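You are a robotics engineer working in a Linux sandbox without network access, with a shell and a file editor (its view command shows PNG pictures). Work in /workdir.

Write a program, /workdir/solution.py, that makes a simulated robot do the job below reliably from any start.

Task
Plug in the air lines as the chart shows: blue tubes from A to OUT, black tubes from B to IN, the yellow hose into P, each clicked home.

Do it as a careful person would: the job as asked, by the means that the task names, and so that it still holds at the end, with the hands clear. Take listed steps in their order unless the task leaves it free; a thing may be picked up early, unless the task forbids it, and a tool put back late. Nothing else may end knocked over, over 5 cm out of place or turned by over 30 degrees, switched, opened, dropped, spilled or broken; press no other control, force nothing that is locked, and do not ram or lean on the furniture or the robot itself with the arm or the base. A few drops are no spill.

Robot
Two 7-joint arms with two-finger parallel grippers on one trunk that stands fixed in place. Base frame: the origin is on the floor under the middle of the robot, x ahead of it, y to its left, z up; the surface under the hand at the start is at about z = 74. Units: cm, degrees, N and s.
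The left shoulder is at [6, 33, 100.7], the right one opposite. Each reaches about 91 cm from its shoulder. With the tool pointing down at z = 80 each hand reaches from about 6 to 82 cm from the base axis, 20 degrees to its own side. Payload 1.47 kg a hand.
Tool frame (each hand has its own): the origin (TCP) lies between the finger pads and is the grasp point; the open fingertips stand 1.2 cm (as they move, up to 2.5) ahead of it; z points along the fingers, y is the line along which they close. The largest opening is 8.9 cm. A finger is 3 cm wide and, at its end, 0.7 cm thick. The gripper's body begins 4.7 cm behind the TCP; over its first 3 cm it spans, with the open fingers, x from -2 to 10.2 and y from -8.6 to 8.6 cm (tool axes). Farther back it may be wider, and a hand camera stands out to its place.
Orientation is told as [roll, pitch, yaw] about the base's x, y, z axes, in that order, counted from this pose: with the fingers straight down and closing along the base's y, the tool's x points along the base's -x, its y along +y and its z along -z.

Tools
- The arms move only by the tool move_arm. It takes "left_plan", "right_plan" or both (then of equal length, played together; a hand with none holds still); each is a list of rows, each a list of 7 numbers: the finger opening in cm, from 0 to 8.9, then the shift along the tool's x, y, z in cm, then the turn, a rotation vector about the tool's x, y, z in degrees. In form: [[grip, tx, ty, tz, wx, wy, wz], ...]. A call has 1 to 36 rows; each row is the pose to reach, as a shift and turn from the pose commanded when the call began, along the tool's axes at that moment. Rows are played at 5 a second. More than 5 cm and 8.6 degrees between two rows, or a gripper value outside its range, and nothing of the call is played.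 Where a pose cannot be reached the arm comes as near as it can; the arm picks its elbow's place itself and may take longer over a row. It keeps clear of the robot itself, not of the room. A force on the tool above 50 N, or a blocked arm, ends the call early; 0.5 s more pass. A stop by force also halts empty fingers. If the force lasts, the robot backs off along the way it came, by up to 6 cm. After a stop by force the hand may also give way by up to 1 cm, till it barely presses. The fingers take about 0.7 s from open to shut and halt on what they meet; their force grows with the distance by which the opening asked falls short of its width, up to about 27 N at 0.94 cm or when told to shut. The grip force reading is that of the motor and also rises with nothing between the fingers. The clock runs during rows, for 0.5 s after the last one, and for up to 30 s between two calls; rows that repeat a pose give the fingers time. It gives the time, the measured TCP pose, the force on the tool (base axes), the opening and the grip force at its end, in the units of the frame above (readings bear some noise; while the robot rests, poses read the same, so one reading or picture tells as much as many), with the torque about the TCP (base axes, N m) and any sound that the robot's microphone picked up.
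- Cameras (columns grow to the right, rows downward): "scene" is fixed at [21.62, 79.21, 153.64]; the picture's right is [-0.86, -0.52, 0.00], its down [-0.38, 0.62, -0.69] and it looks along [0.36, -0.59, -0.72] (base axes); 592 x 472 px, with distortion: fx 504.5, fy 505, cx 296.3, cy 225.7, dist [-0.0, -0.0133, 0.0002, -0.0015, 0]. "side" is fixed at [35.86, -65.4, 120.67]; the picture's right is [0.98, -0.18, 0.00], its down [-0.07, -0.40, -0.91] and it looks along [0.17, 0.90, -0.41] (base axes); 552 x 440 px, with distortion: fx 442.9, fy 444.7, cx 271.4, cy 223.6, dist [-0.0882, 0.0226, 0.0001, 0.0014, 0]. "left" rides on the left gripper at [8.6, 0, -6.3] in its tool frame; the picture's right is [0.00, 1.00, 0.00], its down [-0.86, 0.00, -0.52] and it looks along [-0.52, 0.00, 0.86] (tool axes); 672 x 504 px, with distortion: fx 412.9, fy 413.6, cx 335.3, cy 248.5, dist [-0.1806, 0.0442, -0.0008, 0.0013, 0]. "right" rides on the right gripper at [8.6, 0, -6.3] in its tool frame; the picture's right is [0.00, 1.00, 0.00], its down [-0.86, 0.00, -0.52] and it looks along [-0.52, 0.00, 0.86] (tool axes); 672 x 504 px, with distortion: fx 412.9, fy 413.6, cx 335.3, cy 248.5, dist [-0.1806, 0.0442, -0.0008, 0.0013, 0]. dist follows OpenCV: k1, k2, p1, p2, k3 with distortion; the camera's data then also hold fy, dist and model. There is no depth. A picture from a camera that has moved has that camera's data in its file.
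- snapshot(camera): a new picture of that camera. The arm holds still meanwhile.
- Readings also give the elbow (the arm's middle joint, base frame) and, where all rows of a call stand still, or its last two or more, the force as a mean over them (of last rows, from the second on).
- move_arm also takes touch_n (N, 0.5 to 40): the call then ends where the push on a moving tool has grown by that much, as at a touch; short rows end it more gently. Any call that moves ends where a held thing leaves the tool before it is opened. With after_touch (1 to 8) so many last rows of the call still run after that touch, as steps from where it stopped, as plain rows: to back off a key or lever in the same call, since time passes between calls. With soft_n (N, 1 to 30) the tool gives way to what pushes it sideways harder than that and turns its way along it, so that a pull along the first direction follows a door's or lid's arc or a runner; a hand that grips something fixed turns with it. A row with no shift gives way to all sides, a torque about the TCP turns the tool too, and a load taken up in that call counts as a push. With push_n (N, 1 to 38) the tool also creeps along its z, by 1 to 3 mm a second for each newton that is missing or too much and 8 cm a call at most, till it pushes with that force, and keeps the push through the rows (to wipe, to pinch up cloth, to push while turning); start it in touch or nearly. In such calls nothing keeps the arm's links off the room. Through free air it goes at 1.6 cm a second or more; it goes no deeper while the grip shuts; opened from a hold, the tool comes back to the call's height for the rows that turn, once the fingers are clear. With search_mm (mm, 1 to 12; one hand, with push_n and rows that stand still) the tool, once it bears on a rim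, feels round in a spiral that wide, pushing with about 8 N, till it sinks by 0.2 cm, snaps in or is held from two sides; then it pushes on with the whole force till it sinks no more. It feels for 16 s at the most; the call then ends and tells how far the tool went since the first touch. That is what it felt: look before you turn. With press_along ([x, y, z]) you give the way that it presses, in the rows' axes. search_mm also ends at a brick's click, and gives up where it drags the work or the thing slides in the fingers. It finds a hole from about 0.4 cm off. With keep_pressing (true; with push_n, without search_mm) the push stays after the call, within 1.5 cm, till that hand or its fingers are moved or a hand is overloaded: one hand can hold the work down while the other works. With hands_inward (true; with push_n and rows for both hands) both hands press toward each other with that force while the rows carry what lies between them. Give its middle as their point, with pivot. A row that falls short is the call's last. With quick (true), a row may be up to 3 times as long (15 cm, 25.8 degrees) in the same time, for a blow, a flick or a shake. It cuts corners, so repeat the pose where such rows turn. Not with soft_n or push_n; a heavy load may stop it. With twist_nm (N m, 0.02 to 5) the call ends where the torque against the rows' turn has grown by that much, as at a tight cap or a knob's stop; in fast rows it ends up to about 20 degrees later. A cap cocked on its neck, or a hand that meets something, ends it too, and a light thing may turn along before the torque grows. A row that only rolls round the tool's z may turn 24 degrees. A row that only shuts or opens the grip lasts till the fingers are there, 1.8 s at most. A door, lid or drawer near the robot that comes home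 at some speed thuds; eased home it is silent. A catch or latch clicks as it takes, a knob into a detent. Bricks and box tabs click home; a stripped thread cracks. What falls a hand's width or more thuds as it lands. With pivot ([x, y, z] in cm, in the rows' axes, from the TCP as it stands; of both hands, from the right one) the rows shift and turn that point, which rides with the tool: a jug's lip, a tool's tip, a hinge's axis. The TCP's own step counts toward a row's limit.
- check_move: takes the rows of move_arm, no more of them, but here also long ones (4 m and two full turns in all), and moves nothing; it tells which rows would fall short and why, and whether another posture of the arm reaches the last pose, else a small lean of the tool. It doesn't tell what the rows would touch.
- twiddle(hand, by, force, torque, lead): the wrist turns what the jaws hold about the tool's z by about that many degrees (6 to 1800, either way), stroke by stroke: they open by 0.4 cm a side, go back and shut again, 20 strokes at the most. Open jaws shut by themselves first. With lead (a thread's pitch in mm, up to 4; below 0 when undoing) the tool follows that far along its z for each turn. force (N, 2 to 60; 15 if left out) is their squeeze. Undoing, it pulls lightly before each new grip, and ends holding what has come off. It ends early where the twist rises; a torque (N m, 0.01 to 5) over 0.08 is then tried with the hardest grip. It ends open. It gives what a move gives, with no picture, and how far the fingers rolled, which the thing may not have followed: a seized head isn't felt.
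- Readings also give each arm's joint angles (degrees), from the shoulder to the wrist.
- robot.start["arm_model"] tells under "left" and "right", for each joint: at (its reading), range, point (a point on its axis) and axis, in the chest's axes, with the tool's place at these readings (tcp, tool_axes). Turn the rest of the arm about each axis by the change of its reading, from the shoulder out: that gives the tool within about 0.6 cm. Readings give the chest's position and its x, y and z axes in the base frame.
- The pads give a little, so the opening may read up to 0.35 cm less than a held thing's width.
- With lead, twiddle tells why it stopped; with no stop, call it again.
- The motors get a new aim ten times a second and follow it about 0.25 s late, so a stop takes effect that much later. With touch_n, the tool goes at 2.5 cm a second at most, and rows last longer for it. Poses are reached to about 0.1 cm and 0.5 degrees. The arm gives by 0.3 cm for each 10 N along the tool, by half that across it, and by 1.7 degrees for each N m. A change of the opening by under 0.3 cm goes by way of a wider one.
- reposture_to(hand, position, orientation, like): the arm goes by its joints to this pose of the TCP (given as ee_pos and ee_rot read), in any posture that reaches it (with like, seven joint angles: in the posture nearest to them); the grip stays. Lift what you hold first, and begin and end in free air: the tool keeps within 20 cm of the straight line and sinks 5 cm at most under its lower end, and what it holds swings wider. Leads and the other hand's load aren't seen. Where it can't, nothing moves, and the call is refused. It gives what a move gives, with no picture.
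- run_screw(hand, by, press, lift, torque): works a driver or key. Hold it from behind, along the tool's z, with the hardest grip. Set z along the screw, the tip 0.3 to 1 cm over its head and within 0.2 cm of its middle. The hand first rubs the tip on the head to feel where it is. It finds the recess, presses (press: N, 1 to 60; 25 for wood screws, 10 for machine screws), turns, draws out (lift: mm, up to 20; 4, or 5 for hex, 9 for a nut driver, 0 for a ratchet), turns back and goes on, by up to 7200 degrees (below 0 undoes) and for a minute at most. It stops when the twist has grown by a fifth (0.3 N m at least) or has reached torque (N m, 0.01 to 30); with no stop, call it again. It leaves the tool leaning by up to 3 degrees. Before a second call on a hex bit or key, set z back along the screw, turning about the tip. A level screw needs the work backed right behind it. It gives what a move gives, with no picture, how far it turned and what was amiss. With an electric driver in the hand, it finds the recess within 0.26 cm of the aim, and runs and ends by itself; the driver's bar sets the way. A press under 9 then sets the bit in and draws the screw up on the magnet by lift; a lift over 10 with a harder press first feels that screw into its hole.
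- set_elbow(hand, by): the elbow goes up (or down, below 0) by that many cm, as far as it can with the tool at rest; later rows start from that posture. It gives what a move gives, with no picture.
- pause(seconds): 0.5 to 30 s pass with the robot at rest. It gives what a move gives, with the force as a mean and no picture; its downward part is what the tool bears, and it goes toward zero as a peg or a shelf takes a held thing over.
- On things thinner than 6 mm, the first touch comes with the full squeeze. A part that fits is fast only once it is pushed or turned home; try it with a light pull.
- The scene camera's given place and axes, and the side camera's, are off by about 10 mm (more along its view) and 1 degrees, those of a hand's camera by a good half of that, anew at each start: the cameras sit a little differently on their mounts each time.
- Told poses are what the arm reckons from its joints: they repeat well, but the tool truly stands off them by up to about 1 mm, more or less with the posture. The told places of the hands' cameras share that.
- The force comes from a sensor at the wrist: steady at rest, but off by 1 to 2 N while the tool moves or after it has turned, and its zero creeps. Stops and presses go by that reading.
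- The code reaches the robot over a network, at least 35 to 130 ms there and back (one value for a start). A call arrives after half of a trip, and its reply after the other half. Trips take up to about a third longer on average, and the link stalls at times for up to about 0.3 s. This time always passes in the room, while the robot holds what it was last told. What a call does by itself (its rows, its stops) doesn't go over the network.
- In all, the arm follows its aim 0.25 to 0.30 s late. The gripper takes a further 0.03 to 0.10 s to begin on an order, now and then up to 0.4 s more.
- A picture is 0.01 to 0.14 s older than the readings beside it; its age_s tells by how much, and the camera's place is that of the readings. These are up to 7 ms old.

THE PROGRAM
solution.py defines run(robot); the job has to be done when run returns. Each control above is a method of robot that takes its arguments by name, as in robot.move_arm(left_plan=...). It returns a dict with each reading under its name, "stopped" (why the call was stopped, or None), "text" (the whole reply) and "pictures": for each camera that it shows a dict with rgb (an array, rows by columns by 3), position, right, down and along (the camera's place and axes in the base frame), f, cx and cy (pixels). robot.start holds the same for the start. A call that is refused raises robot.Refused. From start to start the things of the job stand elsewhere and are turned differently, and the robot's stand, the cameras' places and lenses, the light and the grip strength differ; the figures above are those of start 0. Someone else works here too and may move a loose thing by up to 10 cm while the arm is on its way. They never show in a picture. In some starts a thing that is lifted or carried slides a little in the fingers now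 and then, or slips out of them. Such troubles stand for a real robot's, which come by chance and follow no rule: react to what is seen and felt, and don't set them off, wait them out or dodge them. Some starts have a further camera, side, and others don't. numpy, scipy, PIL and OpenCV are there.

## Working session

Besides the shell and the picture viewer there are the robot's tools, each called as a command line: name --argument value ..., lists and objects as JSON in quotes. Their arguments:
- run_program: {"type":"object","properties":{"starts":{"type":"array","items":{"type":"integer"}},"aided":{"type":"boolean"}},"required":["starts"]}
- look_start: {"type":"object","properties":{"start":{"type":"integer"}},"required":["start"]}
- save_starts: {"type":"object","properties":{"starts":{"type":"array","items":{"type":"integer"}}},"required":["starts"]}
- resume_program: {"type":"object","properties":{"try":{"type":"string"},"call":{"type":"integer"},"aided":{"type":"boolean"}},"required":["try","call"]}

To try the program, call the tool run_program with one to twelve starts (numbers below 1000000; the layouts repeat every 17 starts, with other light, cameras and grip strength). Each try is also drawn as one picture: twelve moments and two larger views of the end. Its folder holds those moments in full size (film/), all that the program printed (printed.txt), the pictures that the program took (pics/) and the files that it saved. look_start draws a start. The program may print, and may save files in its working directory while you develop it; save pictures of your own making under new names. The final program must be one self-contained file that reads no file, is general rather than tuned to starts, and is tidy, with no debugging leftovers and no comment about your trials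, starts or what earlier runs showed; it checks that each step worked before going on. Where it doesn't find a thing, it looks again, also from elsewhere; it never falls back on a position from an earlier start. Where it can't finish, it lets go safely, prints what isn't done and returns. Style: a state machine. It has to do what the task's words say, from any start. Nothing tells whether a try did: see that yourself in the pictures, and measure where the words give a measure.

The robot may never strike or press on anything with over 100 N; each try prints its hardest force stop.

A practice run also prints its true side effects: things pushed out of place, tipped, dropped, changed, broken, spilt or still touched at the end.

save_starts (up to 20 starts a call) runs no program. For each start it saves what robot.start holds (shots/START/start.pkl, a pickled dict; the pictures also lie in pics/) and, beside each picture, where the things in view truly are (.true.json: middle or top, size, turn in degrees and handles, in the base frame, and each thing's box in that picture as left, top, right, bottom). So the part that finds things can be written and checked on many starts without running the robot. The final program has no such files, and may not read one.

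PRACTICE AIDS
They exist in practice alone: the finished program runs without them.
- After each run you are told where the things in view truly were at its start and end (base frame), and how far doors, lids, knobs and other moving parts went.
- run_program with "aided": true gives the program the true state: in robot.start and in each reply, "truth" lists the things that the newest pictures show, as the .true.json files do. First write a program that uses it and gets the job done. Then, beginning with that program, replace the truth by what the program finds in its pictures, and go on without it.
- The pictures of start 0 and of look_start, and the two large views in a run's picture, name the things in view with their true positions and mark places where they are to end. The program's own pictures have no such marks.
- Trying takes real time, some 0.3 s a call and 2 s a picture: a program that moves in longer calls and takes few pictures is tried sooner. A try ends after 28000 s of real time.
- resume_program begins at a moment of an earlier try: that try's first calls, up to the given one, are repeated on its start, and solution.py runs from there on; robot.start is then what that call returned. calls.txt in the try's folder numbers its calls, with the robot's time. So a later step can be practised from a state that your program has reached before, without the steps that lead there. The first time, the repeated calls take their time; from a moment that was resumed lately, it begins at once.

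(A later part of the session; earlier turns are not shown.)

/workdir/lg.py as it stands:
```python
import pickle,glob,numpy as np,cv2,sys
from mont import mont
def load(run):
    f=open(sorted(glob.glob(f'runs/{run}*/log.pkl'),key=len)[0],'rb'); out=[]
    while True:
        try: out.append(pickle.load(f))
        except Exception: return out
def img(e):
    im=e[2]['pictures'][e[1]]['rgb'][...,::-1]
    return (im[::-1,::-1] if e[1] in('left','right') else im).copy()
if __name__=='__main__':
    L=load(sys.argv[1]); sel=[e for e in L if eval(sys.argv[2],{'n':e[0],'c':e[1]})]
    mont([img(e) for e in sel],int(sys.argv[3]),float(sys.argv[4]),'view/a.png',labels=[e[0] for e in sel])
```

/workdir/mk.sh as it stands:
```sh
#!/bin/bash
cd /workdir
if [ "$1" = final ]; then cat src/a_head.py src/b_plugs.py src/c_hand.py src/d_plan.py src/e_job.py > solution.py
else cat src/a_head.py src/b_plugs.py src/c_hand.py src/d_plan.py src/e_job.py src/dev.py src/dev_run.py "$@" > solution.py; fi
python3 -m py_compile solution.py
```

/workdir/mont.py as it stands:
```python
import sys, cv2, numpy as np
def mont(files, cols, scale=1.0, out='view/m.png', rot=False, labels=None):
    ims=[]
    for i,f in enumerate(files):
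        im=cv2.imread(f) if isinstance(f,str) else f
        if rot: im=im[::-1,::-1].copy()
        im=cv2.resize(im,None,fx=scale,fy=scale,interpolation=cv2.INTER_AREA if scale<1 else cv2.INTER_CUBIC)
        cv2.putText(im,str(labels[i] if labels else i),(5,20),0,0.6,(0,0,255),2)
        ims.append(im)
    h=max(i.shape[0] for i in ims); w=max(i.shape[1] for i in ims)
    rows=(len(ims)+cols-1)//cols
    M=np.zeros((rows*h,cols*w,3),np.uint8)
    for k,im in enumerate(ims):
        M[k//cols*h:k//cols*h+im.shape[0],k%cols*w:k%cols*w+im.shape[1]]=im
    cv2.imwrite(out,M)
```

run_program --starts '[0,5,6,9,13,14]' --aided true

```text
start 0: the program ran to its end; ended at 2467 s after 1229 calls; force stops 1, the hardest at 50 N; side effects: none; picture: runs/056_start0/film.png
truly, at the start (base frame, cm): blue air tube middle [38.3, 25.3, 74.4]; blue air plug middle [42.6, 3.3, 74.7], turned -169.0 degrees; blue air plug middle [34.1, 47.2, 74.7], turned 11.0 degrees; black air tube middle [57.2, 34.5, 74.4]; black air plug middle [61.0, 12.5, 74.7], turned -174.0 degrees; black air plug middle [51.8, 56.1, 74.7], turned 14.0 degrees; blue air tube middle [46.9, 12.9, 74.4]; blue air plug middle [43.3, -9.1, 74.7], turned 171.0 degrees; blue air plug middle [50.1, 35.0, 74.7], turned -9.0 degrees; black air tube middle [57.6, 27.7, 74.6]; black air plug middle [54.4, 5.5, 74.7], turned 169.0 degrees; black air plug middle [59.4, 49.9, 74.7], turned -3.0 degrees; yellow air hose middle [50.8, -20.2, 74.8]; yellow air plug middle [59.6, -9.3, 74.8], turned -90.0 degrees
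truly, at the end (base frame, cm): blue air tube middle [53.1, 8.3, 77.4]; blue air plug middle [63.6, -6.0, 79.8], turned 88.0 degrees; blue air plug middle [58.5, 26.7, 75.3], turned 112.0 degrees; black air tube middle [57.0, 35.6, 74.4]; black air plug middle [61.2, 13.7, 74.7], turned -173.0 degrees; black air plug middle [51.5, 57.2, 74.7], turned 14.0 degrees; blue air tube middle [41.9, 2.8, 76.4]; blue air plug middle [22.6, -0.8, 68.1], turned 142.0 degrees; blue air plug middle [63.8, 5.2, 79.7], turned -91.0 degrees; black air tube middle [56.4, 34.1, 74.6]; black air plug middle [53.0, 12.0, 74.7], turned 169.0 degrees; black air plug middle [59.0, 56.3, 74.7], turned -6.0 degrees; yellow air hose middle [45.2, -27.0, 74.8]; yellow air plug middle [37.5, -10.6, 74.8], turned -25.0 degrees; white bottle middle [61.7, -85.5, 85.0], turned -61.0 degrees
spoiled 2A
left at [-4.29e+01 -1.53e+01  4.80e+00 -1.72e+02 -1.00e-01  1.00e-01]
lay_out: the left hand lost its hold
lay_out: the left hand lost its hold
lay_out: the left hand lost its hold
put_down: a plug was heard to come out
The plug has come out of port lifter OUT.
insert: the plug did not click into port lifter OUT
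lay_out: the left hand lost its hold
lay_out: the left hand lost its hold
lay_out: a plug was heard to come out
The plug has come out of port lifter OUT.
lay_out: the left hand lost its hold
lay_out: the left hand lost its hold
lay_out: a plug was heard to come out
The plug has come out of port lifter OUT.
lay_out: the left hand lost its hold
lay_out: the left hand lost its hold
lay_out: a plug was heard to come out
The plug has come out of port lifter OUT.
lay_out: the left hand lost its hold
lay_out: the left hand lost its hold
lay_out: a plug was heard to come out
The plug has come out of port lifter OUT.
lay_out: the left hand lost its hold
lay_out: the left hand lost its hold
lay_out: a plug was heard to come out
The plug has come out of port lifter OUT.
lay_out: the left hand lost its hold
Not plugged in: pusher OUT, pusher IN, 1B, 1A, P, 2B, lifter IN.

start 5: the program ran to its end; ended at 762 s after 378 calls; force stops 0; side effects: none; picture: runs/056_start5/film.png
truly, at the start (base frame, cm): blue air tube middle [36.9, 10.4, 74.4]; blue air plug middle [37.9, -11.9, 74.7], turned -178.0 degrees; blue air plug middle [36.0, 32.8, 74.7], turned 2.0 degrees; black air tube middle [39.9, 23.6, 74.4]; black air plug middle [41.7, 1.3, 74.7], turned -175.0 degrees; black air plug middle [37.7, 45.9, 74.7], turned 5.0 degrees; blue air tube middle [56.5, 17.1, 74.4]; blue air plug middle [56.1, -5.2, 74.7], turned 180.0 degrees; blue air plug middle [56.4, 39.5, 74.7], turned 0.0 degrees; black air tube middle [52.0, 20.8, 74.4]; black air plug middle [52.3, -1.5, 74.7], turned -179.0 degrees; black air plug middle [51.7, 43.2, 74.7], turned 1.0 degrees; yellow air hose middle [46.7, -27.9, 74.8]; yellow air plug middle [57.1, -19.3, 74.8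], turned -84.0 degrees
truly, at the end (base frame, cm): blue air tube middle [47.6, -4.3, 76.9]; blue air plug middle [58.8, -11.0, 79.8], turned -90.0 degrees; blue air plug middle [58.8, 0.2, 79.8], turned -91.0 degrees; black air tube middle [47.2, 26.0, 77.7]; black air plug middle [58.9, 31.0, 79.8], turned -91.0 degrees; black air plug middle [58.9, 19.8, 79.8], turned -90.0 degrees; blue air tube middle [49.2, 28.8, 77.9]; blue air plug middle [58.9, 43.0, 79.8], turned -90.0 degrees; blue air plug middle [58.9, 15.0, 79.8], turned -91.0 degrees; black air tube middle [49.8, -8.5, 78.2]; black air plug middle [58.8, -23.0, 79.8], turned -91.0 degrees; black air plug middle [58.8, 5.0, 79.8], turned -90.0 degrees; yellow air hose middle [51.8, -12.1, 77.7]; yellow air plug middle [58.8, 9.8, 79.8], turned -86.0 degrees; white bottle middle [56.7, -90.5, 85.0], turned -61.0 degrees
spoiled 1A
left at [-42.9  10.6   4.9 172.1   5.2 -10. ]
All air lines are plugged in.

start 6: the program ran to its end; ended at 515 s after 250 calls; force stops 0; side effects: none; picture: runs/056_start6/film.png
truly, at the start (base frame, cm): blue air tube middle [43.6, 25.7, 74.4]; blue air plug middle [39.3, 3.7, 74.7], turned 171.0 degrees; blue air plug middle [48.9, 47.4, 74.7], turned -13.0 degrees; black air tube middle [43.9, 11.7, 74.4]; black air plug middle [39.9, -10.3, 74.7], turned 171.0 degrees; black air plug middle [46.8, 33.9, 74.7], turned -4.0 degrees; blue air tube middle [59.4, 15.5, 74.4]; blue air plug middle [64.0, -6.1, 74.7], turned -175.0 degrees; blue air plug middle [49.7, 35.3, 74.7], turned 33.0 degrees; black air tube middle [56.8, 18.2, 74.6]; black air plug middle [57.0, -4.1, 74.7], turned -175.0 degrees; black air plug middle [57.8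, 40.5, 74.7], turned -3.0 degrees; yellow air hose middle [51.9, -24.2, 74.8]; yellow air plug middle [62.3, -13.8, 74.8], turned -91.0 degrees
truly, at the end (base frame, cm): blue air tube middle [52.4, -4.4, 77.5]; blue air plug middle [63.8, -11.0, 79.8], turned -90.0 degrees; blue air plug middle [63.8, 0.2, 79.8], turned -90.0 degrees; black air tube middle [49.7, 33.0, 74.9]; black air plug middle [45.0, 11.2, 74.7], turned 167.0 degrees; black air plug middle [52.8, 55.1, 74.7], turned -7.0 degrees; blue air tube middle [59.8, 15.6, 74.4]; blue air plug middle [64.8, -5.9, 74.7], turned -175.0 degrees; blue air plug middle [49.7, 35.3, 74.7], turned 34.0 degrees; black air tube middle [57.1, 29.7, 74.6]; black air plug middle [57.2, 7.3, 74.7], turned -180.0 degrees; black air plug middle [57.0, 52.0, 74.7], turned 0.0 degrees; yellow air hose middle [45.3, -33.1, 74.8]; yellow air plug middle [36.2, -16.8, 74.8], turned -16.0 degrees
pick: the fingers closed without the blue plug
put_down: the right hand lost its hold
pick: the fingers closed without the blue plug
No blue plug can be taken for port 1A.
Not plugged in: pusher OUT, pusher IN, 1B, 1A, P, 2B, lifter IN.

start 9: the program ran to its end; ended at 866 s after 427 calls; force stops 0; side effects: none; picture: runs/056_start9/film.png
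truly, at the start (base frame, cm): blue air tube middle [32.6, 40.1, 74.4]; blue air plug middle [35.2, 17.8, 74.7], turned -173.0 degrees; blue air plug middle [30.1, 62.3, 74.7], turned 7.0 degrees; black air tube middle [38.6, 24.5, 74.4]; black air plug middle [38.5, 2.2, 74.7], turned 180.0 degrees; black air plug middle [38.5, 46.9, 74.7], turned 0.0 degrees; blue air tube middle [49.5, 43.4, 74.5]; blue air plug middle [50.7, 21.2, 74.8], turned -171.0 degrees; blue air plug middle [49.0, 65.8, 74.7], turned 0.0 degrees; black air tube middle [50.4, 31.3, 74.4]; black air plug middle [48.5, 9.1, 74.7], turned 176.0 degrees; black air plug middle [52.4, 53.6, 74.7], turned -5.0 degrees; yellow air hose middle [39.6, -13.1, 74.8]; yellow air plug middle [47.0, -4.5, 74.8], turned -93.0 degrees
truly, at the end (base frame, cm): blue air tube middle [44.4, 44.6, 78.1]; blue air plug middle [53.9, 58.0, 79.8], turned -89.0 degrees; blue air plug middle [53.9, 30.0, 79.8], turned -91.0 degrees; black air tube middle [42.2, 41.0, 77.7]; black air plug middle [53.9, 46.0, 79.8], turned -90.0 degrees; black air plug middle [53.9, 34.8, 79.8], turned -90.0 degrees; blue air tube middle [42.7, 9.2, 76.8]; blue air plug middle [53.8, 4.0, 79.8], turned -90.0 degrees; blue air plug middle [53.8, 15.2, 79.7], turned -91.0 degrees; black air tube middle [44.9, 6.7, 78.1]; black air plug middle [53.8, -8.0, 79.8], turned -91.0 degrees; black air plug middle [53.8, 20.0, 79.8], turned -90.0 degrees; yellow air hose middle [46.9, 3.1, 77.6]; yellow air plug middle [53.8, 24.9, 79.8], turned -86.0 degrees; white bottle middle [51.7, -75.5, 85.0], turned -61.0 degrees; white bottle middle [51.4, -80.7, 85.0], turned -90.0 degrees
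spoiled 1B
left at [-42.9  15.4   5.  171.7  20.   20. ]
pick: the right arm fell short
pick: the right arm fell short
All air lines are plugged in.

start 13: the program ran to its end; ended at 634 s after 317 calls; force stops 0; side effects: none; picture: runs/056_start13/film.png
truly, at the start (base frame, cm): blue air tube middle [43.4, 21.8, 74.4]; blue air plug middle [38.9, -0.1, 74.7], turned 168.0 degrees; blue air plug middle [48.0, 43.6, 74.7], turned -12.0 degrees; black air tube middle [44.2, 2.8, 74.4]; black air plug middle [40.3, -19.3, 74.7], turned 170.0 degrees; black air plug middle [47.8, 24.8, 74.7], turned -10.0 degrees; blue air tube middle [53.4, 17.0, 74.4]; blue air plug middle [53.3, -5.3, 74.7], turned -180.0 degrees; blue air plug middle [53.1, 39.4, 74.7], turned 0.0 degrees; black air tube middle [61.2, 23.7, 74.4]; black air plug middle [59.1, 1.4, 74.7], turned 174.0 degrees; black air plug middle [63.4, 45.9, 74.7], turned -6.0 degrees; yellow air hose middle [50.6, -32.6, 74.8]; yellow air plug middle [59.6, -22.8, 74.8], turned -83.0 degrees
truly, at the end (base frame, cm): blue air tube middle [42.1, 13.7, 77.0]; blue air plug middle [22.6, 18.7, 69.1], turned 86.0 degrees; blue air plug middle [63.8, 10.0, 79.8], turned -91.0 degrees; black air tube middle [48.9, 26.4, 74.4]; black air plug middle [44.9, 4.4, 74.7], turned 168.0 degrees; black air plug middle [51.5, 48.5, 74.7], turned -7.0 degrees; blue air tube middle [52.5, -10.9, 77.5]; blue air plug middle [63.8, -16.0, 79.8], turned -90.0 degrees; blue air plug middle [63.8, -4.8, 79.7], turned -91.0 degrees; black air tube middle [61.2, 23.7, 74.4]; black air plug middle [59.1, 1.4, 74.7], turned 174.0 degrees; black air plug middle [63.4, 45.9, 74.7], turned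 -6.0 degrees; yellow air hose middle [45.3, -34.2, 74.8]; yellow air plug middle [36.8, -15.2, 74.8], turned -8.0 degrees
spoiled 1A
left at [-43.   10.5   4.9 172.    0.4   0. ]
pick: the grip on the blue plug is not true
pick: the blue plug does not show where it was seen
pick: the blue plug does not show where it was seen
No blue plug can be taken for port pusher OUT.
Not plugged in: pusher OUT, pusher IN, 1B, P, 2B, lifter IN.

start 14: the program ran to its end; ended at 2544 s after 1255 calls; force stops 1, the hardest at 68 N; side effects: none; picture: runs/056_start14/film.png
truly, at the start (base frame, cm): blue air tube middle [34.3, 23.5, 74.4]; blue air plug middle [34.9, 1.2, 74.7], turned -179.0 degrees; blue air plug middle [33.8, 45.9, 74.7], turned 1.0 degrees; black air tube middle [52.2, 23.5, 74.4]; black air plug middle [55.3, 1.4, 74.7], turned -174.0 degrees; black air plug middle [47.8, 45.4, 74.7], turned 12.0 degrees; blue air tube middle [42.6, 17.1, 74.4]; blue air plug middle [46.7, -4.9, 74.7], turned -169.0 degrees; blue air plug middle [38.1, 39.0, 74.7], turned 11.0 degrees; black air tube middle [58.0, 8.4, 74.4]; black air plug middle [59.1, -13.9, 74.7], turned -177.0 degrees; black air plug middle [56.7, 30.7, 74.7], turned 3.0 degrees; yellow air hose middle [46.4, -26.8, 74.8]; yellow air plug middle [56.4, -19.3, 74.8], turned -97.0 degrees
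truly, at the end (base frame, cm): blue air tube middle [47.5, -3.6, 77.5]; blue air plug middle [58.8, -11.0, 79.8], turned -90.0 degrees; blue air plug middle [58.8, 0.2, 79.8], turned -91.0 degrees; black air tube middle [48.3, 31.5, 74.6]; black air plug middle [43.9, 53.2, 74.7], turned 175.0 degrees; black air plug middle [55.7, 10.6, 74.7], turned -149.0 degrees; blue air tube middle [49.1, 28.7, 78.4]; blue air plug middle [58.9, 43.0, 79.8], turned -90.0 degrees; blue air plug middle [58.7, 15.0, 79.8], turned -90.0 degrees; black air tube middle [57.0, -11.4, 77.6]; black air plug middle [74.6, -5.4, 75.0], turned -75.0 degrees; black air plug middle [58.7, -23.0, 79.8], turned -91.0 degrees; yellow air hose middle [40.9, -33.1, 74.8]; yellow air plug middle [34.2, -17.0, 74.8], turned -23.0 degrees; white bottle middle [56.7, -90.5, 85.0], turned -61.0 degrees
spoiled 2B
left at [-4.300e+01 -1.060e+01  4.900e+00 -1.717e+02 -1.000e-01  1.000e-01]
pick: the grip on the black plug is not true
lay_out: the left hand lost its hold
lay_out: the left hand lost its hold
lay_out: the left hand lost its hold
lay_out: a plug was heard to come out
The plug has come out of port lifter IN.
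insert: the plug did not click into port lifter IN
insert: the plug did not click into port lifter IN
lay_out: the left hand lost its hold
lay_out: the left hand lost its hold
lay_out: the left hand lost its hold
pick: the grip on the black plug is not true
lay_out: a plug was heard to come out
The plug has come out of port lifter IN.
insert: the plug did not click into port lifter IN
lay_out: the left hand lost its hold
pick: the grip on the black plug is not true
lay_out: the left hand lost its hold
lay_out: the left hand lost its hold
pick: the fingers closed without the black plug
The plug has come out of port pusher OUT.
put_down: the left hand lost its hold
put_down: a plug was heard to come out
The plug has come out of port 2B.
put_down: the right hand lost its hold
Not plugged in: pusher IN, 1B, P, 2B.
```

```bash
cd /workdir && python3 sh.py 056_start6 | cut -c1-400; python3 lg.py 056_start6 "110<=n<=200 and c in('left','right')" 5 0.4
```

```text
== FIND_BENCH  # 0 == CALIBRATE  # 1 bench [64.88  9.94 74.09] -0.09 [array([ 0.52, -0.03, -0.34,  0.2 , -0.09, -0.57]), array([-0.23,  0.1 , -0.7 , -0.41, -0.04,  0.61])]
== SURVEY  # 21 seen [('blue', [-1.0, -16.0], -86, 0.83), ('blue', [-25.7, -6.2], -99, 0.81), ('black', [-18.2, 23.9], 86, 0.79), ('blue', [-15.4, 25.2], 123, 0.79), ('black', [-7.4, 30.5], 87, 0.77), ('black', [-7.8, -13.7], -84, 0.77), ('black', [-25.0, -20.3], -98, 0.75), ('yellow', [-2.6, -23.7], 0, 0.75), ('blue', [-16.3, 37.3], 78, 0.63)]
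== CHOOSE  # 28 grip right ('yellow', [-2.6, -23.7], 0, 0.75) 1.05 0 0  room 1.05 strain 0.0 -> ('yellow', [-28.9, -27.4], 55, 0.75) depth 0.0
== PICK  # 28 grip right ('yellow', [-2.6, -23.7], 0, 0.75) 1.05 0 0  room 1.05 strain 0.0 -> ('yellow', [-28.9, -27.4], 55, 0.75) depth -0.19
== PUT_DOWN  # 36 == SURVEY  # 40 seen [('blue', [-1.0, -16.0], -84, 0.84), ('blue', [-25.7, -6.2], -99, 0.79), ('black', [-18.2, 23.9], 86, 0.78), ('black', [-25.0, -20.3], -98, 0.77), ('blue', [-15.4, 25.2], 123, 0.77), ('black', [-8.0, -13.8], -86, 0.76), ('black', [-7.4, 30.4], 90, 0.76), ('yellow', [-28.6, -26.8], 74, 0.73), ('blue', [-16.1, 37.4], 78, 0.61)]
== CHOOSE  # 49 grip left ('black', [-7.4, 30.4], 90, 0.76) 1.05 0 0  room 1.1 strain 0.0 -> ('black', [-8.0, 42.0], 90, 0.76) depth -0.19
== PICK  # 49 grip left ('black', [-7.4, 30.4], 90, 0.76) 1.05 0 0  room 1.1 strain 0.0 -> ('black', [-8.0, 42.0], 90, 0.76) depth -0.05
== PUT_DOWN  # 55 == SURVEY  # 59 seen [('black', [-7.8, -2.5], -90, 0.82), ('blue', [-25.7, -6.2], -99, 0.82), ('blue', [-1.0, -15.9], -84, 0.82), ('black', [-18.3, 23.8], 86, 0.78), ('blue', [-15.4, 25.2], 124, 0.78), ('black', [-25.0, -20.3], -98, 0.76), ('yellow', [-28.7, -26.7], 75, 0.71), ('blue', [-16.3, 37.3], 78, 0.7), ('black', [-8.2, 41.9], 90, 0.7)]
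== CHOOSE  # 65 grip left ('black', [-18.3, 23.8], 86, 0.78) 1.05 0 0  room 0.2 strain 0.0 -> ('black', [-12.4, 45.0], 90, 0.78) depth -0.05
== PICK  # 65 grip left ('black', [-18.3, 23.8], 86, 0.78) 1.05 0 0  room 0.2 strain 0.0 -> ('black', [-12.4, 45.0], 90, 0.78) depth 0.51
== PUT_DOWN  # 71 == SURVEY  # 75 seen [('black', [-7.8, -2.5], -90, 0.82), ('blue', [-1.0, -16.0], -86, 0.82), ('black', [-19.9, 1.2], -102, 0.76), ('yellow', [-28.6, -26.8], 74, 0.74), ('blue', [-25.7, -6.1], -99, 0.72), ('black', [-12.7, 45.0], 86, 0.7), ('black', [-8.2, 41.9], 90, 0.65), ('blue', [-16.1, 37.5], 82, 0.63)]
== CHOOSE  # 81 grip left ('blue', [-16.1, 37.5], 82, 0.63) 1.05 0.0 0.0 PART room 0.7 strain 0.0 -> 2A depth 0.51
== PICK  # 81 grip left ('blue', [-16.1, 37.5], 82, 0.63) 1.05 0.0 0.0 PART room 0.7 strain 0.0 -> 2A depth -0.03
== LAY_OUT  # 90 landing [-20.  -37.5]
== INSERT  # 95 == SURVEY  # 102 seen [('blue', [-21.2, -38.7], -78, 0.77), ('yellow', [-28.8, -26.8], 74, 0.72)]
== CHOOSE  # 105 grip right ('blue', [-21.2, -38.7], -78, 0.77) 1.05 0.0 0.0  room 1.15 strain 0.0 -> lifter OUT depth -0.03
== PICK  # 105 grip right ('blue', [-21.2, -38.7], -78, 0.77) 1.05 0.0 0.0  room 1.15 strain 0.0 -> lifter OUT depth -0.05
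== CARRY  # 111 == INSERT  # 113 == SURVEY  # 120 seen [('black', [-7.8, -2.5], -90, 0.85), ('blue', [-1.0, -15.9], -86, 0.84), ('black', [-19.8, 1.3], -104, 0.76), ('yellow', [-28.6, -26.8], 74, 0.7), ('black', [-12.4, 45.0], 84, 0.69), ('black', [-8.2, 41.9], 90, 0.67)]
== CHOOSE  # 128 grip right ('blue', [-1.0, -15.9], -86, 0.84) 1.05 0 24  room 1.15 strain 0.0 -> ('blue', [-9.3, -17.4], -86, 0.84) depth -0.05
== PICK  # 128 !! Setback('the fingers closed without the blue plug')
== RECOVER  # 136 == INSPECT  # 139 == SURVEY  # 144 seen [('blue', [-0.1, -15.9], -87, 0.86), ('black', [-7.8, -2.8], -90, 0.81), ('black', [-8.2, 42.0], 90, 0.79), ('yellow', [-28.6, -26.8], 74, 0.73), ('black', [-19.8, 1.3], -104, 0.73), ('black', [-12.4, 44.9], 84, 0.69), ('blue', [-1.1, -5.7], 92, 0.27)]
== CHOOSE  # 159 grip right ('blue', [-0.1, -15.9], -87, 0.86) 1.05 0 24  room 1.08 strain 0.0 -> ('blue', [-7.9, -17.4], -87, 0.86) depth 0.68
== PICK  # 159 grip right ('blue', [-0.1, -15.9], -87, 0.86) 1.05 0 24  room 1.08 strain 0.0 -> ('blue', [-7.9, -17.4], -87, 0.86) depth 0.76
== PUT_DOWN  # 167 !! Setback('the right hand lost its hold')
== RECOVER  # 168 == INSPECT  # 171 == SURVEY  # 176 seen [('blue', [-0.1, -15.8], -87, 0.86), ('black', [-7.8, -2.5], -90, 0.83), ('black', [-8.2, 42.0], 90, 0.79), ('yellow', [-28.6, -26.8], 74, 0.74), ('black', [-19.9, 1.5], -104, 0.72), ('black', [-12.2, 45.0], 82, 0.65)]
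== CHOOSE  # 190 grip right ('blue', [-0.1, -15.8], -87, 0.86) 1.05 0 24  room 1.13 strain 0.0 -> ('blue', [-13.9, -29.3], -87, 0.86) depth 0.76
== PICK  # 190 !! Setback('the fingers closed without the blue plug')
== RECOVER  # 198 == INSPECT  # 201 == SURVEY  # 206 seen [('blue', [-0.3, -15.9], -86, 0.89), ('black', [-7.8, -2.8], -90, 0.82), ('black', [-8.1, 42.0], 90, 0.79), ('black', [-19.9, 1.2], -104, 0.75), ('yellow', [-28.8, -26.8], 74, 0.73), ('black', [-12.4, 45.0], 84, 0.69), ('blue', [-1.2, -5.7], 90, 0.27)]
== CHOOSE  # 221 == SURVEY  # 221 seen [('blue', [-0.2, -15.9], -86, 0.86), ('black', [-7.9, -2.7], -88, 0.75), ('black', [-8.2, 41.9], 90, 0.75), ('yellow', [-28.7, -26.7], 74, 0.73), ('black', [-19.9, 1.2], -105, 0.7), ('black', [-12.3, 44.9], 82, 0.7)]
== CHOOSE  # 233 == SURVEY  # 233 seen [('blue', [-0.1, -15.9], -84, 0.82), ('yellow', [-28.8, -26.8], 74, 0.78), ('black', [-8.2, 41.9], 90, 0.76), ('black', [-7.9, -2.7], -88, 0.69), ('black', [-19.9, 1.3], -104, 0.67), ('black', [-12.3, 45.0], 84, 0.66)]
== CHOOSE  # 248 == FINISH  # 248 
```

View /workdir/view/a.png

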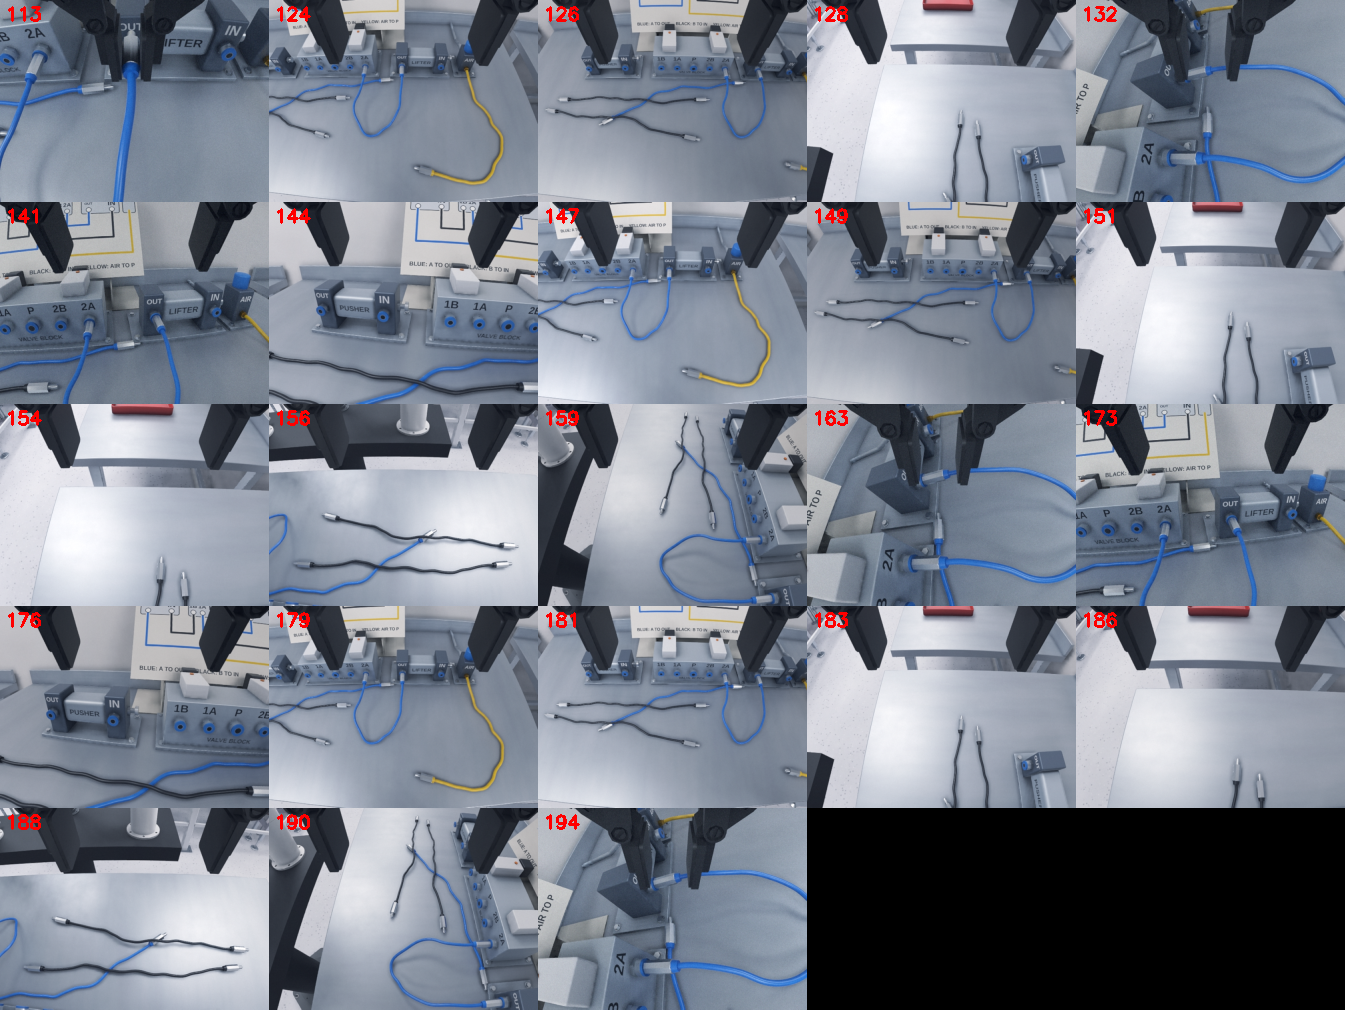

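```bash
cd /workdir && ./mk.sh final && python3 t_piece.py 056_start6 233 248 "2A,lifter OUT" && cp view/a.png view/b.png && python3 - <<'E'
from lg import *
d={e[0]:e for e in load('056_start6')}
a=img(d[156]); b=img(d[126]); c=img(d[132])
cv2.imwrite('view/a.png',np.vstack([np.hstack([cv2.resize(a[250:420,280:520],None,fx=2.5,fy=2.5,interpolation=cv2.INTER_CUBIC),cv2.resize(c[170:340,240:480],None,fx=2.5,fy=2.5,interpolation=cv2.INTER_CUBIC)]),cv2.resize(b[170:370,30:530],None,fx=2.4,fy=2.4,interpolation=cv2.INTER_CUBIC)]))
E
python3 sh.py 056_start6 128 136 -m | cut -c1-200
```

```text
False 0.4 s
seen [('black', [-7.8, -2.5], -90, 0.85), ('blue', [-1.0, -15.9], -86, 0.84), ('black', [-19.8, 1.3], -104, 0.76), ('yellow', [-28.6, -26.8], 74, 0.7), ('black', [-12.4, 45.0], 84, 0.69), ('black', [-
== CHOOSE  # 128
grip right ('blue', [-1.0, -15.9], -86, 0.84) 1.05 0 24  room 1.15 strain 0.0 -> ('blue', [-9.3, -17.4], -86, 0.84) depth -0.05
== PICK  # 128
  #129 t=271.8 l n=9 [29.95, 62.01, 104.71] [-0.1, 0.3, 70.3] F [0.0, -0.5, 0.0] w 8.87 0.0 q [5, -30, -44, 123, -20, 80, -141]
  #130 t=273.4 l n=0 [29.96, 62.0, 104.64] [-0.2, 0.3, 70.2] F [-0.4, -0.1, 0.0] w 8.87 0.1 q [-33, -21, -15, 124, -5, 77, -155]
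  #131 t=278.1 r n=20 [57.53, -5.44, 88.34] [23.9, 0.0, -85.2] F [-0.1, 0.2, -0.6] w 2.84 0.0 q [-19, 25, 52, 116, -54, 36, -26]
  #133 t=279.8 r n=4 [61.72, -5.32, 79.51] [24.2, -0.2, -85.6] F [0.3, 0.2, -0.1] w 2.84 0.1 q [-9, 40, 41, 107, -69, 34, -18]
  #134 t=281.1 r n=3 [62.39, -5.19, 78.13] [24.2, -0.2, -85.6] F [0.5, 0.1, -0.3] w 2.84 0.1 q [-8, 43, 39, 105, -70, 33, -17]
  #135 t=283.6 r n=10 [62.85, -5.19, 77.08] [24.2, -0.2, -85.6] F [0.1, 0.1, 0.7] w 2.84 0.1 q [-7, 45, 38, 104, -72, 33, -16] the force on the tool changed by as much as was asked{'stopped in row 9 (
  #136 t=285.4 r n=3 [62.77, -5.22, 77.12] [23.7, -0.1, -85.7] F [-0.51, -0.22, 2.45] w 0.0 19.9 q [-7, 45, 38, 104, -71, 33, -17] the held thing left the tool{'stopped in row 3 (right hand)': 'the he
!! Setback('the fingers closed without the blue plug')
== RECOVER  # 136
```

View /workdir/view/b.png

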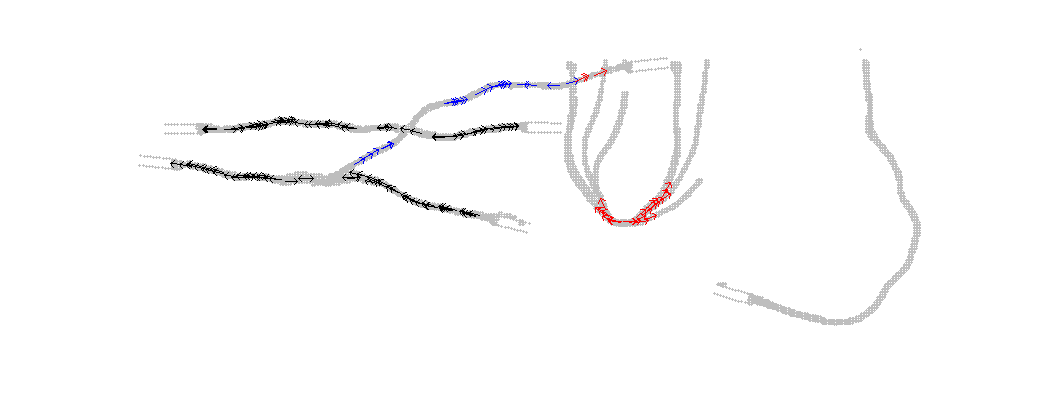

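View /workdir/view/a.png

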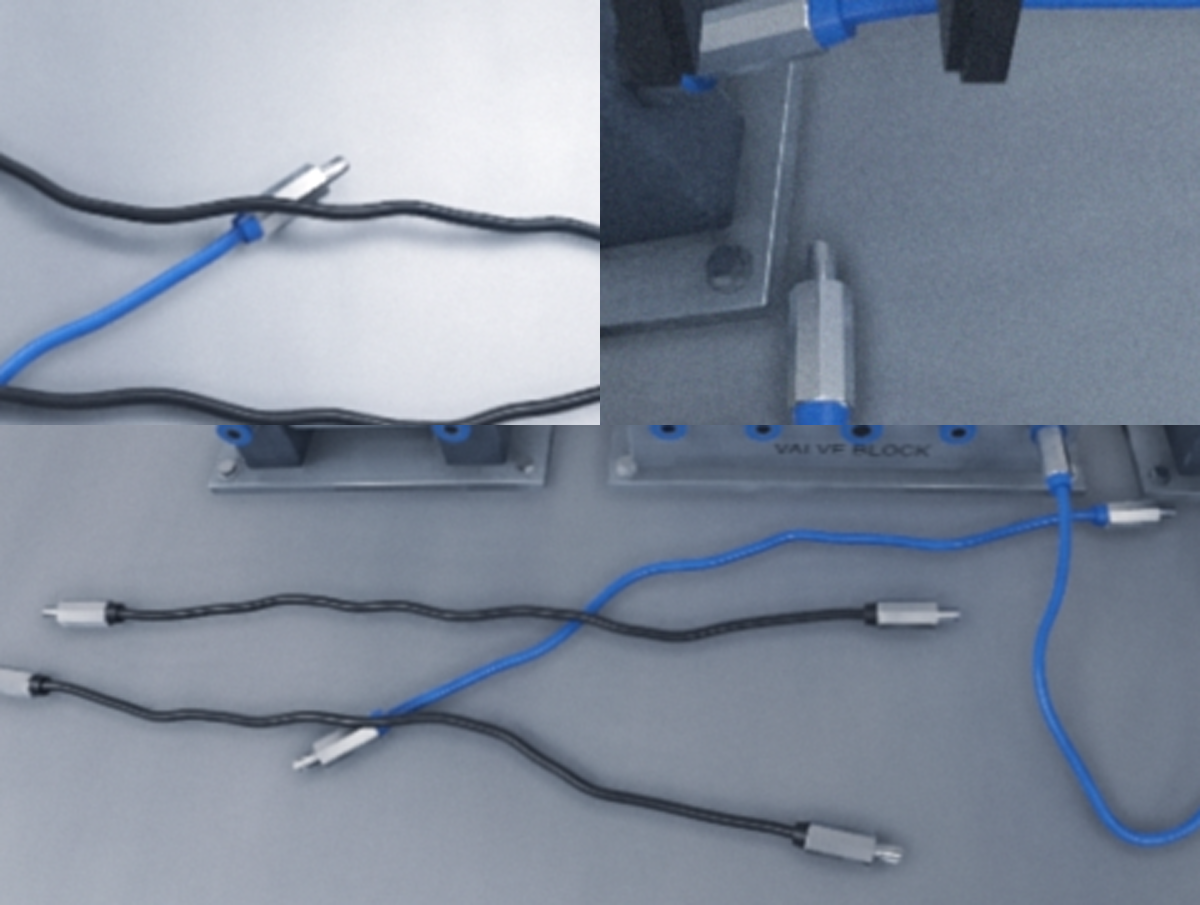

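```bash
cd /workdir && for s in 13 9 5; do echo "=== $s"; python3 sh.py 056_start$s | sed -n '/SPOILED/,$p' | cut -c1-260 | head -42; done
```

```text
=== 13
grip SPOILED 1A
== LAY_OUT  # 120 landing [-24.1  33.7]
== INSERT  # 125 == SURVEY  # 132 seen [('black', [-6.0, -3.4], -94, 0.81), ('yellow', [-28.1, -20.2], 81, 0.8), ('black', [-20.2, -0.4], -104, 0.78), ('black', [-1.7, 40.9], 86, 0.76), ('blue', [-26.8, 32.9], 90, 0.76), ('black', [-13.6, 43.4], 82, 0.68)]
== CHOOSE  # 141 grip left ('blue', [-26.8, 32.9], 90, 0.76) 1.05 0.0 0.0  room 1.1 strain 0.0 -> pusher OUT depth 0.29
== PICK  # 141 grip left ('blue', [-26.8, 32.9], 90, 0.76) 1.05 0.0 0.0  room 1.1 strain 0.0 -> pusher OUT depth 0.0
== SURVEY  # 150 seen [('yellow', [-28.1, -20.2], 81, 0.8), ('black', [-6.0, -3.4], -94, 0.8), ('black', [-20.1, -0.4], -102, 0.79), ('black', [-1.7, 40.9], 86, 0.77), ('black', [-13.4, 43.4], 82, 0.68)]
== CHOOSE  # 158 == SURVEY  # 158 seen [('black', [-20.1, -0.4], -102, 0.81), ('black', [-6.0, -3.4], -94, 0.78), ('yellow', [-28.2, -20.2], 84, 0.77), ('black', [-1.7, 40.9], 86, 0.76), ('black', [-13.5, 43.5], 84, 0.68)]
== CHOOSE  # 174 == SURVEY  # 174 seen [('black', [-20.0, -0.6], -102, 0.8), ('yellow', [-28.1, -20.2], 81, 0.78), ('black', [-1.8, 41.0], 84, 0.76), ('black', [-5.9, -3.4], -96, 0.72), ('black', [-13.6, 43.5], 84, 0.68), ('blue', [-37.4, 8.2], 174, 0.3)]
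== CHOOSE  # 190 grip left ('blue', [-37.4, 8.2], 174, 0.3) 1.05 0.0 0.0  room 1.04 strain 0.0 -> pusher OUT depth 0.0
== PICK  # 190 !! Setback('the grip on the blue plug is not true')
== RECOVER  # 196 == INSPECT  # 204 == SURVEY  # 210 seen [('black', [-20.1, -0.4], -102, 0.81), ('yellow', [-28.1, -20.2], 81, 0.78), ('black', [-6.0, -3.4], -94, 0.76), ('black', [-1.6, 40.7], 84, 0.75), ('black', [-13.6, 43.5], 84, 0.69)]
== CHOOSE  # 227 == SURVEY  # 227 seen [('yellow', [-28.2, -20.2], 82, 0.78), ('black', [-1.8, 40.9], 86, 0.76), ('black', [-20.0, -0.6], -102, 0.75), ('black', [-5.9, -3.4], -94, 0.73), ('black', [-13.4, 43.5], 82, 0.71)]
== CHOOSE  # 242 == SURVEY  # 242 seen [('yellow', [-28.3, -20.1], 82, 0.81), ('black', [-5.9, -3.4], -94, 0.77), ('black', [-1.8, 41.0], 84, 0.75), ('black', [-13.5, 43.5], 84, 0.7), ('black', [-20.0, -0.5], -102, 0.65)]
== CHOOSE  # 256 grip left ('blue', [-27.4, 9.1], -175, 0.0) 0.0 0 0.0  room 0.72 strain 0.0 -> ('blue', [-25.5, 0.3], -90, 0.0) depth -0.03
== PICK  # 256 !! Setback('the blue plug does not show where it was seen')
== RECOVER  # 258 == INSPECT  # 261 == SURVEY  # 267 seen [('yellow', [-28.2, -20.2], 81, 0.79), ('black', [-1.7, 41.0], 84, 0.75), ('black', [-6.1, -3.4], -96, 0.75), ('black', [-20.0, -0.5], -102, 0.67), ('black', [-13.6, 43.5], 84, 0.66)]
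== CHOOSE  # 285 grip left ('blue', [-27.2, 9.0], -173, 0.0) 0.0 0 0.0  room 0.76 strain 0.0 -> ('blue', [-25.5, 1.8], -90, 0.0) depth -0.03
== PICK  # 285 !! Setback('the blue plug does not show where it was seen')
== RECOVER  # 287 == INSPECT  # 291 == SURVEY  # 297 seen [('yellow', [-28.3, -20.2], 82, 0.8), ('black', [-6.1, -3.4], -96, 0.76), ('black', [-1.8, 41.0], 84, 0.75), ('black', [-13.5, 43.5], 84, 0.73), ('black', [-20.0, -0.6], -104, 0.67)]
== CHOOSE  # 315 == FINISH  # 315 
=== 9
grip SPOILED 1B
== LAY_OUT  # 238 landing [-24.1  38.5]
== INSERT  # 243 == SURVEY  # 250 seen [('black', [-14.0, 37.6], 54, 0.84)]
== CHOOSE  # 253 grip left ('black', [-14.0, 37.6], 54, 0.84) 1.05 0.0 0.0  room 1.06 strain 0.0 -> pusher IN depth -0.06
== PICK  # 253 grip left ('black', [-14.0, 37.6], 54, 0.84) 1.05 0.0 0.0  room 1.06 strain 0.0 -> pusher IN depth -0.05
== SURVEY  # 262 seen []
== CHOOSE  # 264 == SURVEY  # 264 seen [('yellow', [-27.2, -27.2], 66, 0.74), ('black', [-37.4, 13.6], 170, 0.7)]
== CHOOSE  # 279 grip right ('black', [-37.4, 13.6], 170, 0.7) 1.05 0 -8  room 1.15 strain 0.53 -> ('black', [-29.9, 4.6], 170, 0.7) depth -0.05
== PICK  # 279 !! Setback('the right arm fell short')
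== RECOVER  # 282 == INSPECT  # 285 == SURVEY  # 291 seen [('yellow', [-27.3, -27.2], 68, 0.71), ('black', [-37.4, 13.7], 168, 0.71)]
== CHOOSE  # 308 grip right ('black', [-37.4, 13.7], 168, 0.71) 1.05 0 -16  room 1.15 strain 0.0 -> ('black', [-31.2, 16.4], 168, 0.71) depth -0.05
== PICK  # 308 !! Setback('the right arm fell short')
== RECOVER  # 311 == INSPECT  # 314 == SURVEY  # 320 seen [('yellow', [-27.3, -27.2], 68, 0.7), ('black', [-37.4, 13.6], 170, 0.68)]
== CHOOSE  # 337 == SURVEY  # 337 seen [('yellow', [-27.4, -27.1], 66, 0.72), ('black', [-37.4, 13.6], 168, 0.6)]
== CHOOSE  # 354 grip left ('black', [-30.8, 11.8], 158, 0.0) 0.0 0 0.0  room 1.15 strain 0.94 -> ('black', [-21.0, 23.0], 90, 0.0) depth -0.05
== PICK  # 354 grip left ('black', [-30.8, 11.8], 158, 0.0) 0.0 0 0.0  room 1.15 strain 0.94 -> ('black', [-21.0, 23.0], 90, 0.0) depth -0.06
== PUT_DOWN  # 360 == SURVEY  # 364 seen [('black', [-30.3, 36.0], 106, 0.63)]
== CHOOSE  # 367 == SURVEY  # 367 seen [('black', [-30.3, 35.9], 105, 0.7), ('yellow', [-27.4, -27.1], 68, 0.69)]
== CHOOSE  # 382 grip left ('black', [-30.3, 35.9], 105, 0.7) 1.05 0.0 0.0  room 0.96 strain 0.0 -> pusher IN depth -0.06
== PICK  # 382 grip left ('black', [-30.3, 35.9], 105, 0.7) 1.05 0.0 0.0  room 0.96 strain 0.0 -> pusher IN depth -0.05
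== CARRY  # 388 == INSERT  # 390 == SURVEY  # 397 seen [('yellow', [-27.3, -27.2], 66, 0.73)]
== CHOOSE  # 405 grip left ('yellow', [-27.3, -27.2], 66, 0.73) 1.05 0.0 0.0  room 1.1 strain 0.0 -> P depth -0.05
== PICK  # 405 grip left ('yellow', [-27.3, -27.2], 66, 0.73) 1.05 0.0 0.0  room 1.1 strain 0.0 -> P depth -0.17
== CARRY  # 411 == INSERT  # 413 == SURVEY  # 420 == INSPECT  # 420 == FINISH  # 426 
=== 5
grip SPOILED 1A
== LAY_OUT  # 134 landing [-16.   37.9]
== INSERT  # 139 == SURVEY  # 146 seen [('yellow', [-27.7, -27.1], 86, 0.81), ('black', [-7.9, -2.6], -86, 0.81), ('blue', [-14.8, 32.9], 57, 0.74), ('black', [-8.6, 42.0], 92, 0.71), ('black', [-22.3, 35.8], 99, 0.7), ('black', [-18.5, -8.5], -88, 0.63)]
== CHOOSE  # 156 grip left ('blue', [-14.8, 32.9], 57, 0.74) 1.05 0.0 0.0  room 0.82 strain 0.0 -> pusher OUT depth 0.05
== PICK  # 156 grip left ('blue', [-14.8, 32.9], 57, 0.74) 1.05 0.0 0.0  room 0.82 strain 0.0 -> pusher OUT depth 0.03
== SURVEY  # 165 seen [('black', [-7.9, -2.5], -87, 0.83), ('yellow', [-27.7, -27.1], 86, 0.8), ('black', [-22.2, 35.7], 100, 0.68), ('black', [-8.7, 42.0], 90, 0.66), ('black', [-18.5, -8.9], -86, 0.53)]
== CHOOSE  # 175 == SURVEY  # 175 seen [('black', [-7.8, -2.4], -87, 0.84), ('yellow', [-27.7, -27.1], 86, 0.81), ('black', [-8.7, 41.9], 90, 0.71), ('black', [-22.2, 35.8], 99, 0.69), ('black', [-18.4, -8.4], -84, 0.59)]
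== CHOOSE  # 193 == SURVEY  # 193 seen [('black', [-8.0, -2.9], -90, 0.85), ('yellow', [-27.5, -27.0], 84, 0.83), ('black', [-8.7, 41.9], 90, 0.72), ('black', [-22.3, 36.0], 100, 0.64), ('black', [-18.5, -8.9], -86, 0.54), ('blue', [-0.2, -5.0], 78, 0.37)]
== CHOOSE  # 211 grip left ('blue', [-34.2, 10.1], 157, 0.0) 0.0 0 0.0  room 0.8 strain 0.0 -> ('blue', [-25.5, 19.8], 90, 0.0) depth 0.03
== PICK  # 211 grip left ('blue', [-34.2, 10.1], 157, 0.0) 0.0 0 0.0  room 0.8 strain 0.0 -> ('blue', [-25.5, 19.8], 90, 0.0) depth -0.02
== PUT_DOWN  # 217 == SURVEY  # 221 seen [('black', [-7.9, -2.4], -88, 0.82), ('yellow', [-27.7, -27.1], 86, 0.79), ('black', [-8.7, 41.9], 90, 0.71), ('black', [-22.2, 35.8], 99, 0.67), ('blue', [-28.0, 30.2], 92, 0.67), ('black', [-18.2, -8.4], -84, 0.65)]
== CHOOSE  # 230 == SURVEY  # 230 seen [('black', [-8.0, -2.8], -90, 0.81), ('yellow', [-27.8, -27.1], 86, 0.79), ('black', [-22.3, 35.7], 99, 0.73), ('blue', [-28.0, 30.2], 93, 0.7), ('black', [-8.7, 42.2], 90, 0.6), ('black', [-18.2, -8.4], -84, 0.6)]
== CHOOSE  # 247 grip left ('blue', [-28.0, 30.2], 93, 0.7) 1.05 0.0 0.0  room 0.84 strain 0.0 -> pusher OUT depth -0.02
== PICK  # 247 grip left ('blue', [-28.0, 30.2], 93, 0.7) 1.05 0.0 0.0  room 0.84 strain 0.0 -> pusher OUT depth -0.0
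== CARRY  # 253 == INSERT  # 255 == SURVEY  # 262 seen [('yellow', [-27.7, -27.1], 84, 0.79), ('black', [-7.8, -2.4], -87, 0.78), ('black', [-8.7, 41.8], 90, 0.69), ('black', [-22.2, 35.8], 100, 0.65), ('black', [-18.4, -8.8], -82, 0.57)]
== CHOOSE  # 269 grip left ('black', [-8.7, 41.8], 90, 0.69) 1.05 0.0 0.0  room 1.15 strain 0.0 -> 2B depth -0.0
== PICK  # 269 grip left ('black', [-8.7, 41.8], 90, 0.69) 1.05 0.0 0.0  room 1.15 strain 0.0 -> 2B depth 0.04
== LAY_OUT  # 275 landing [-18.8 -36.7]
== INSERT  # 280 == SURVEY  # 287 seen [('yellow', [-27.7, -27.1], 84, 0.8), ('black', [-18.2, -34.1], -63, 0.66)]
== CHOOSE  # 291 grip right ('black', [-18.2, -34.1], -63, 0.66) 1.05 0.0 0.0  room 1.15 strain 0.0 -> lifter IN depth 0.04
== PICK  # 291 grip right ('black', [-18.2, -34.1], -63, 0.66) 1.05 0.0 0.0  room 1.15 strain 0.0 -> lifter IN depth -0.04
== CARRY  # 297 == INSERT  # 299 == SURVEY  # 306 seen [('yellow', [-27.8, -27.1], 84, 0.78), ('black', [-22.3, 35.8], 100, 0.7), ('black', [-18.4, -8.8], -84, 0.63)]
== CHOOSE  # 315 grip left ('black', [-22.3, 35.8], 100, 0.7) 1.05 0.0 0.0  room 1.06 strain 0.0 -> 1B depth -0.04
== PICK  # 315 grip left ('black', [-22.3, 35.8], 100, 0.7) 1.05 0.0 0.0  room 1.06 strain 0.0 -> 1B depth 0.03
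== LAY_OUT  # 321 landing [-13.1  43.6]
== INSERT  # 326 == SURVEY  # 333 seen [('black', [-11.8, 42.8], 66, 0.62)]
== CHOOSE  # 335 grip left ('black', [-11.8, 42.8], 66, 0.62) 1.05 0.0 0.0  room 1.04 strain 0.0 -> pusher IN depth 0.03
== PICK  # 335 grip left ('black', [-11.8, 42.8], 66, 0.62) 1.05 0.0 0.0  room 1.04 strain 0.0 -> pusher IN depth 0.04
== CARRY  # 341 == INSERT  # 343 == SURVEY  # 350 seen [('yellow', [-27.7, -27.0], 84, 0.81)]
== CHOOSE  # 357 grip left ('yellow', [-27.7, -27.0], 84, 0.81) 1.05 0.0 0.0  room 1.15 strain 0.0 -> P depth 0.04
== PICK  # 357 grip left ('yellow', [-27.7, -27.0], 84, 0.81) 1.05 0.0 0.0  room 1.15 strain 0.0 -> P depth -0.04
== CARRY  # 363 == INSERT  # 365 == SURVEY  # 372 == INSPECT  # 372 == FINISH  # 377 
```

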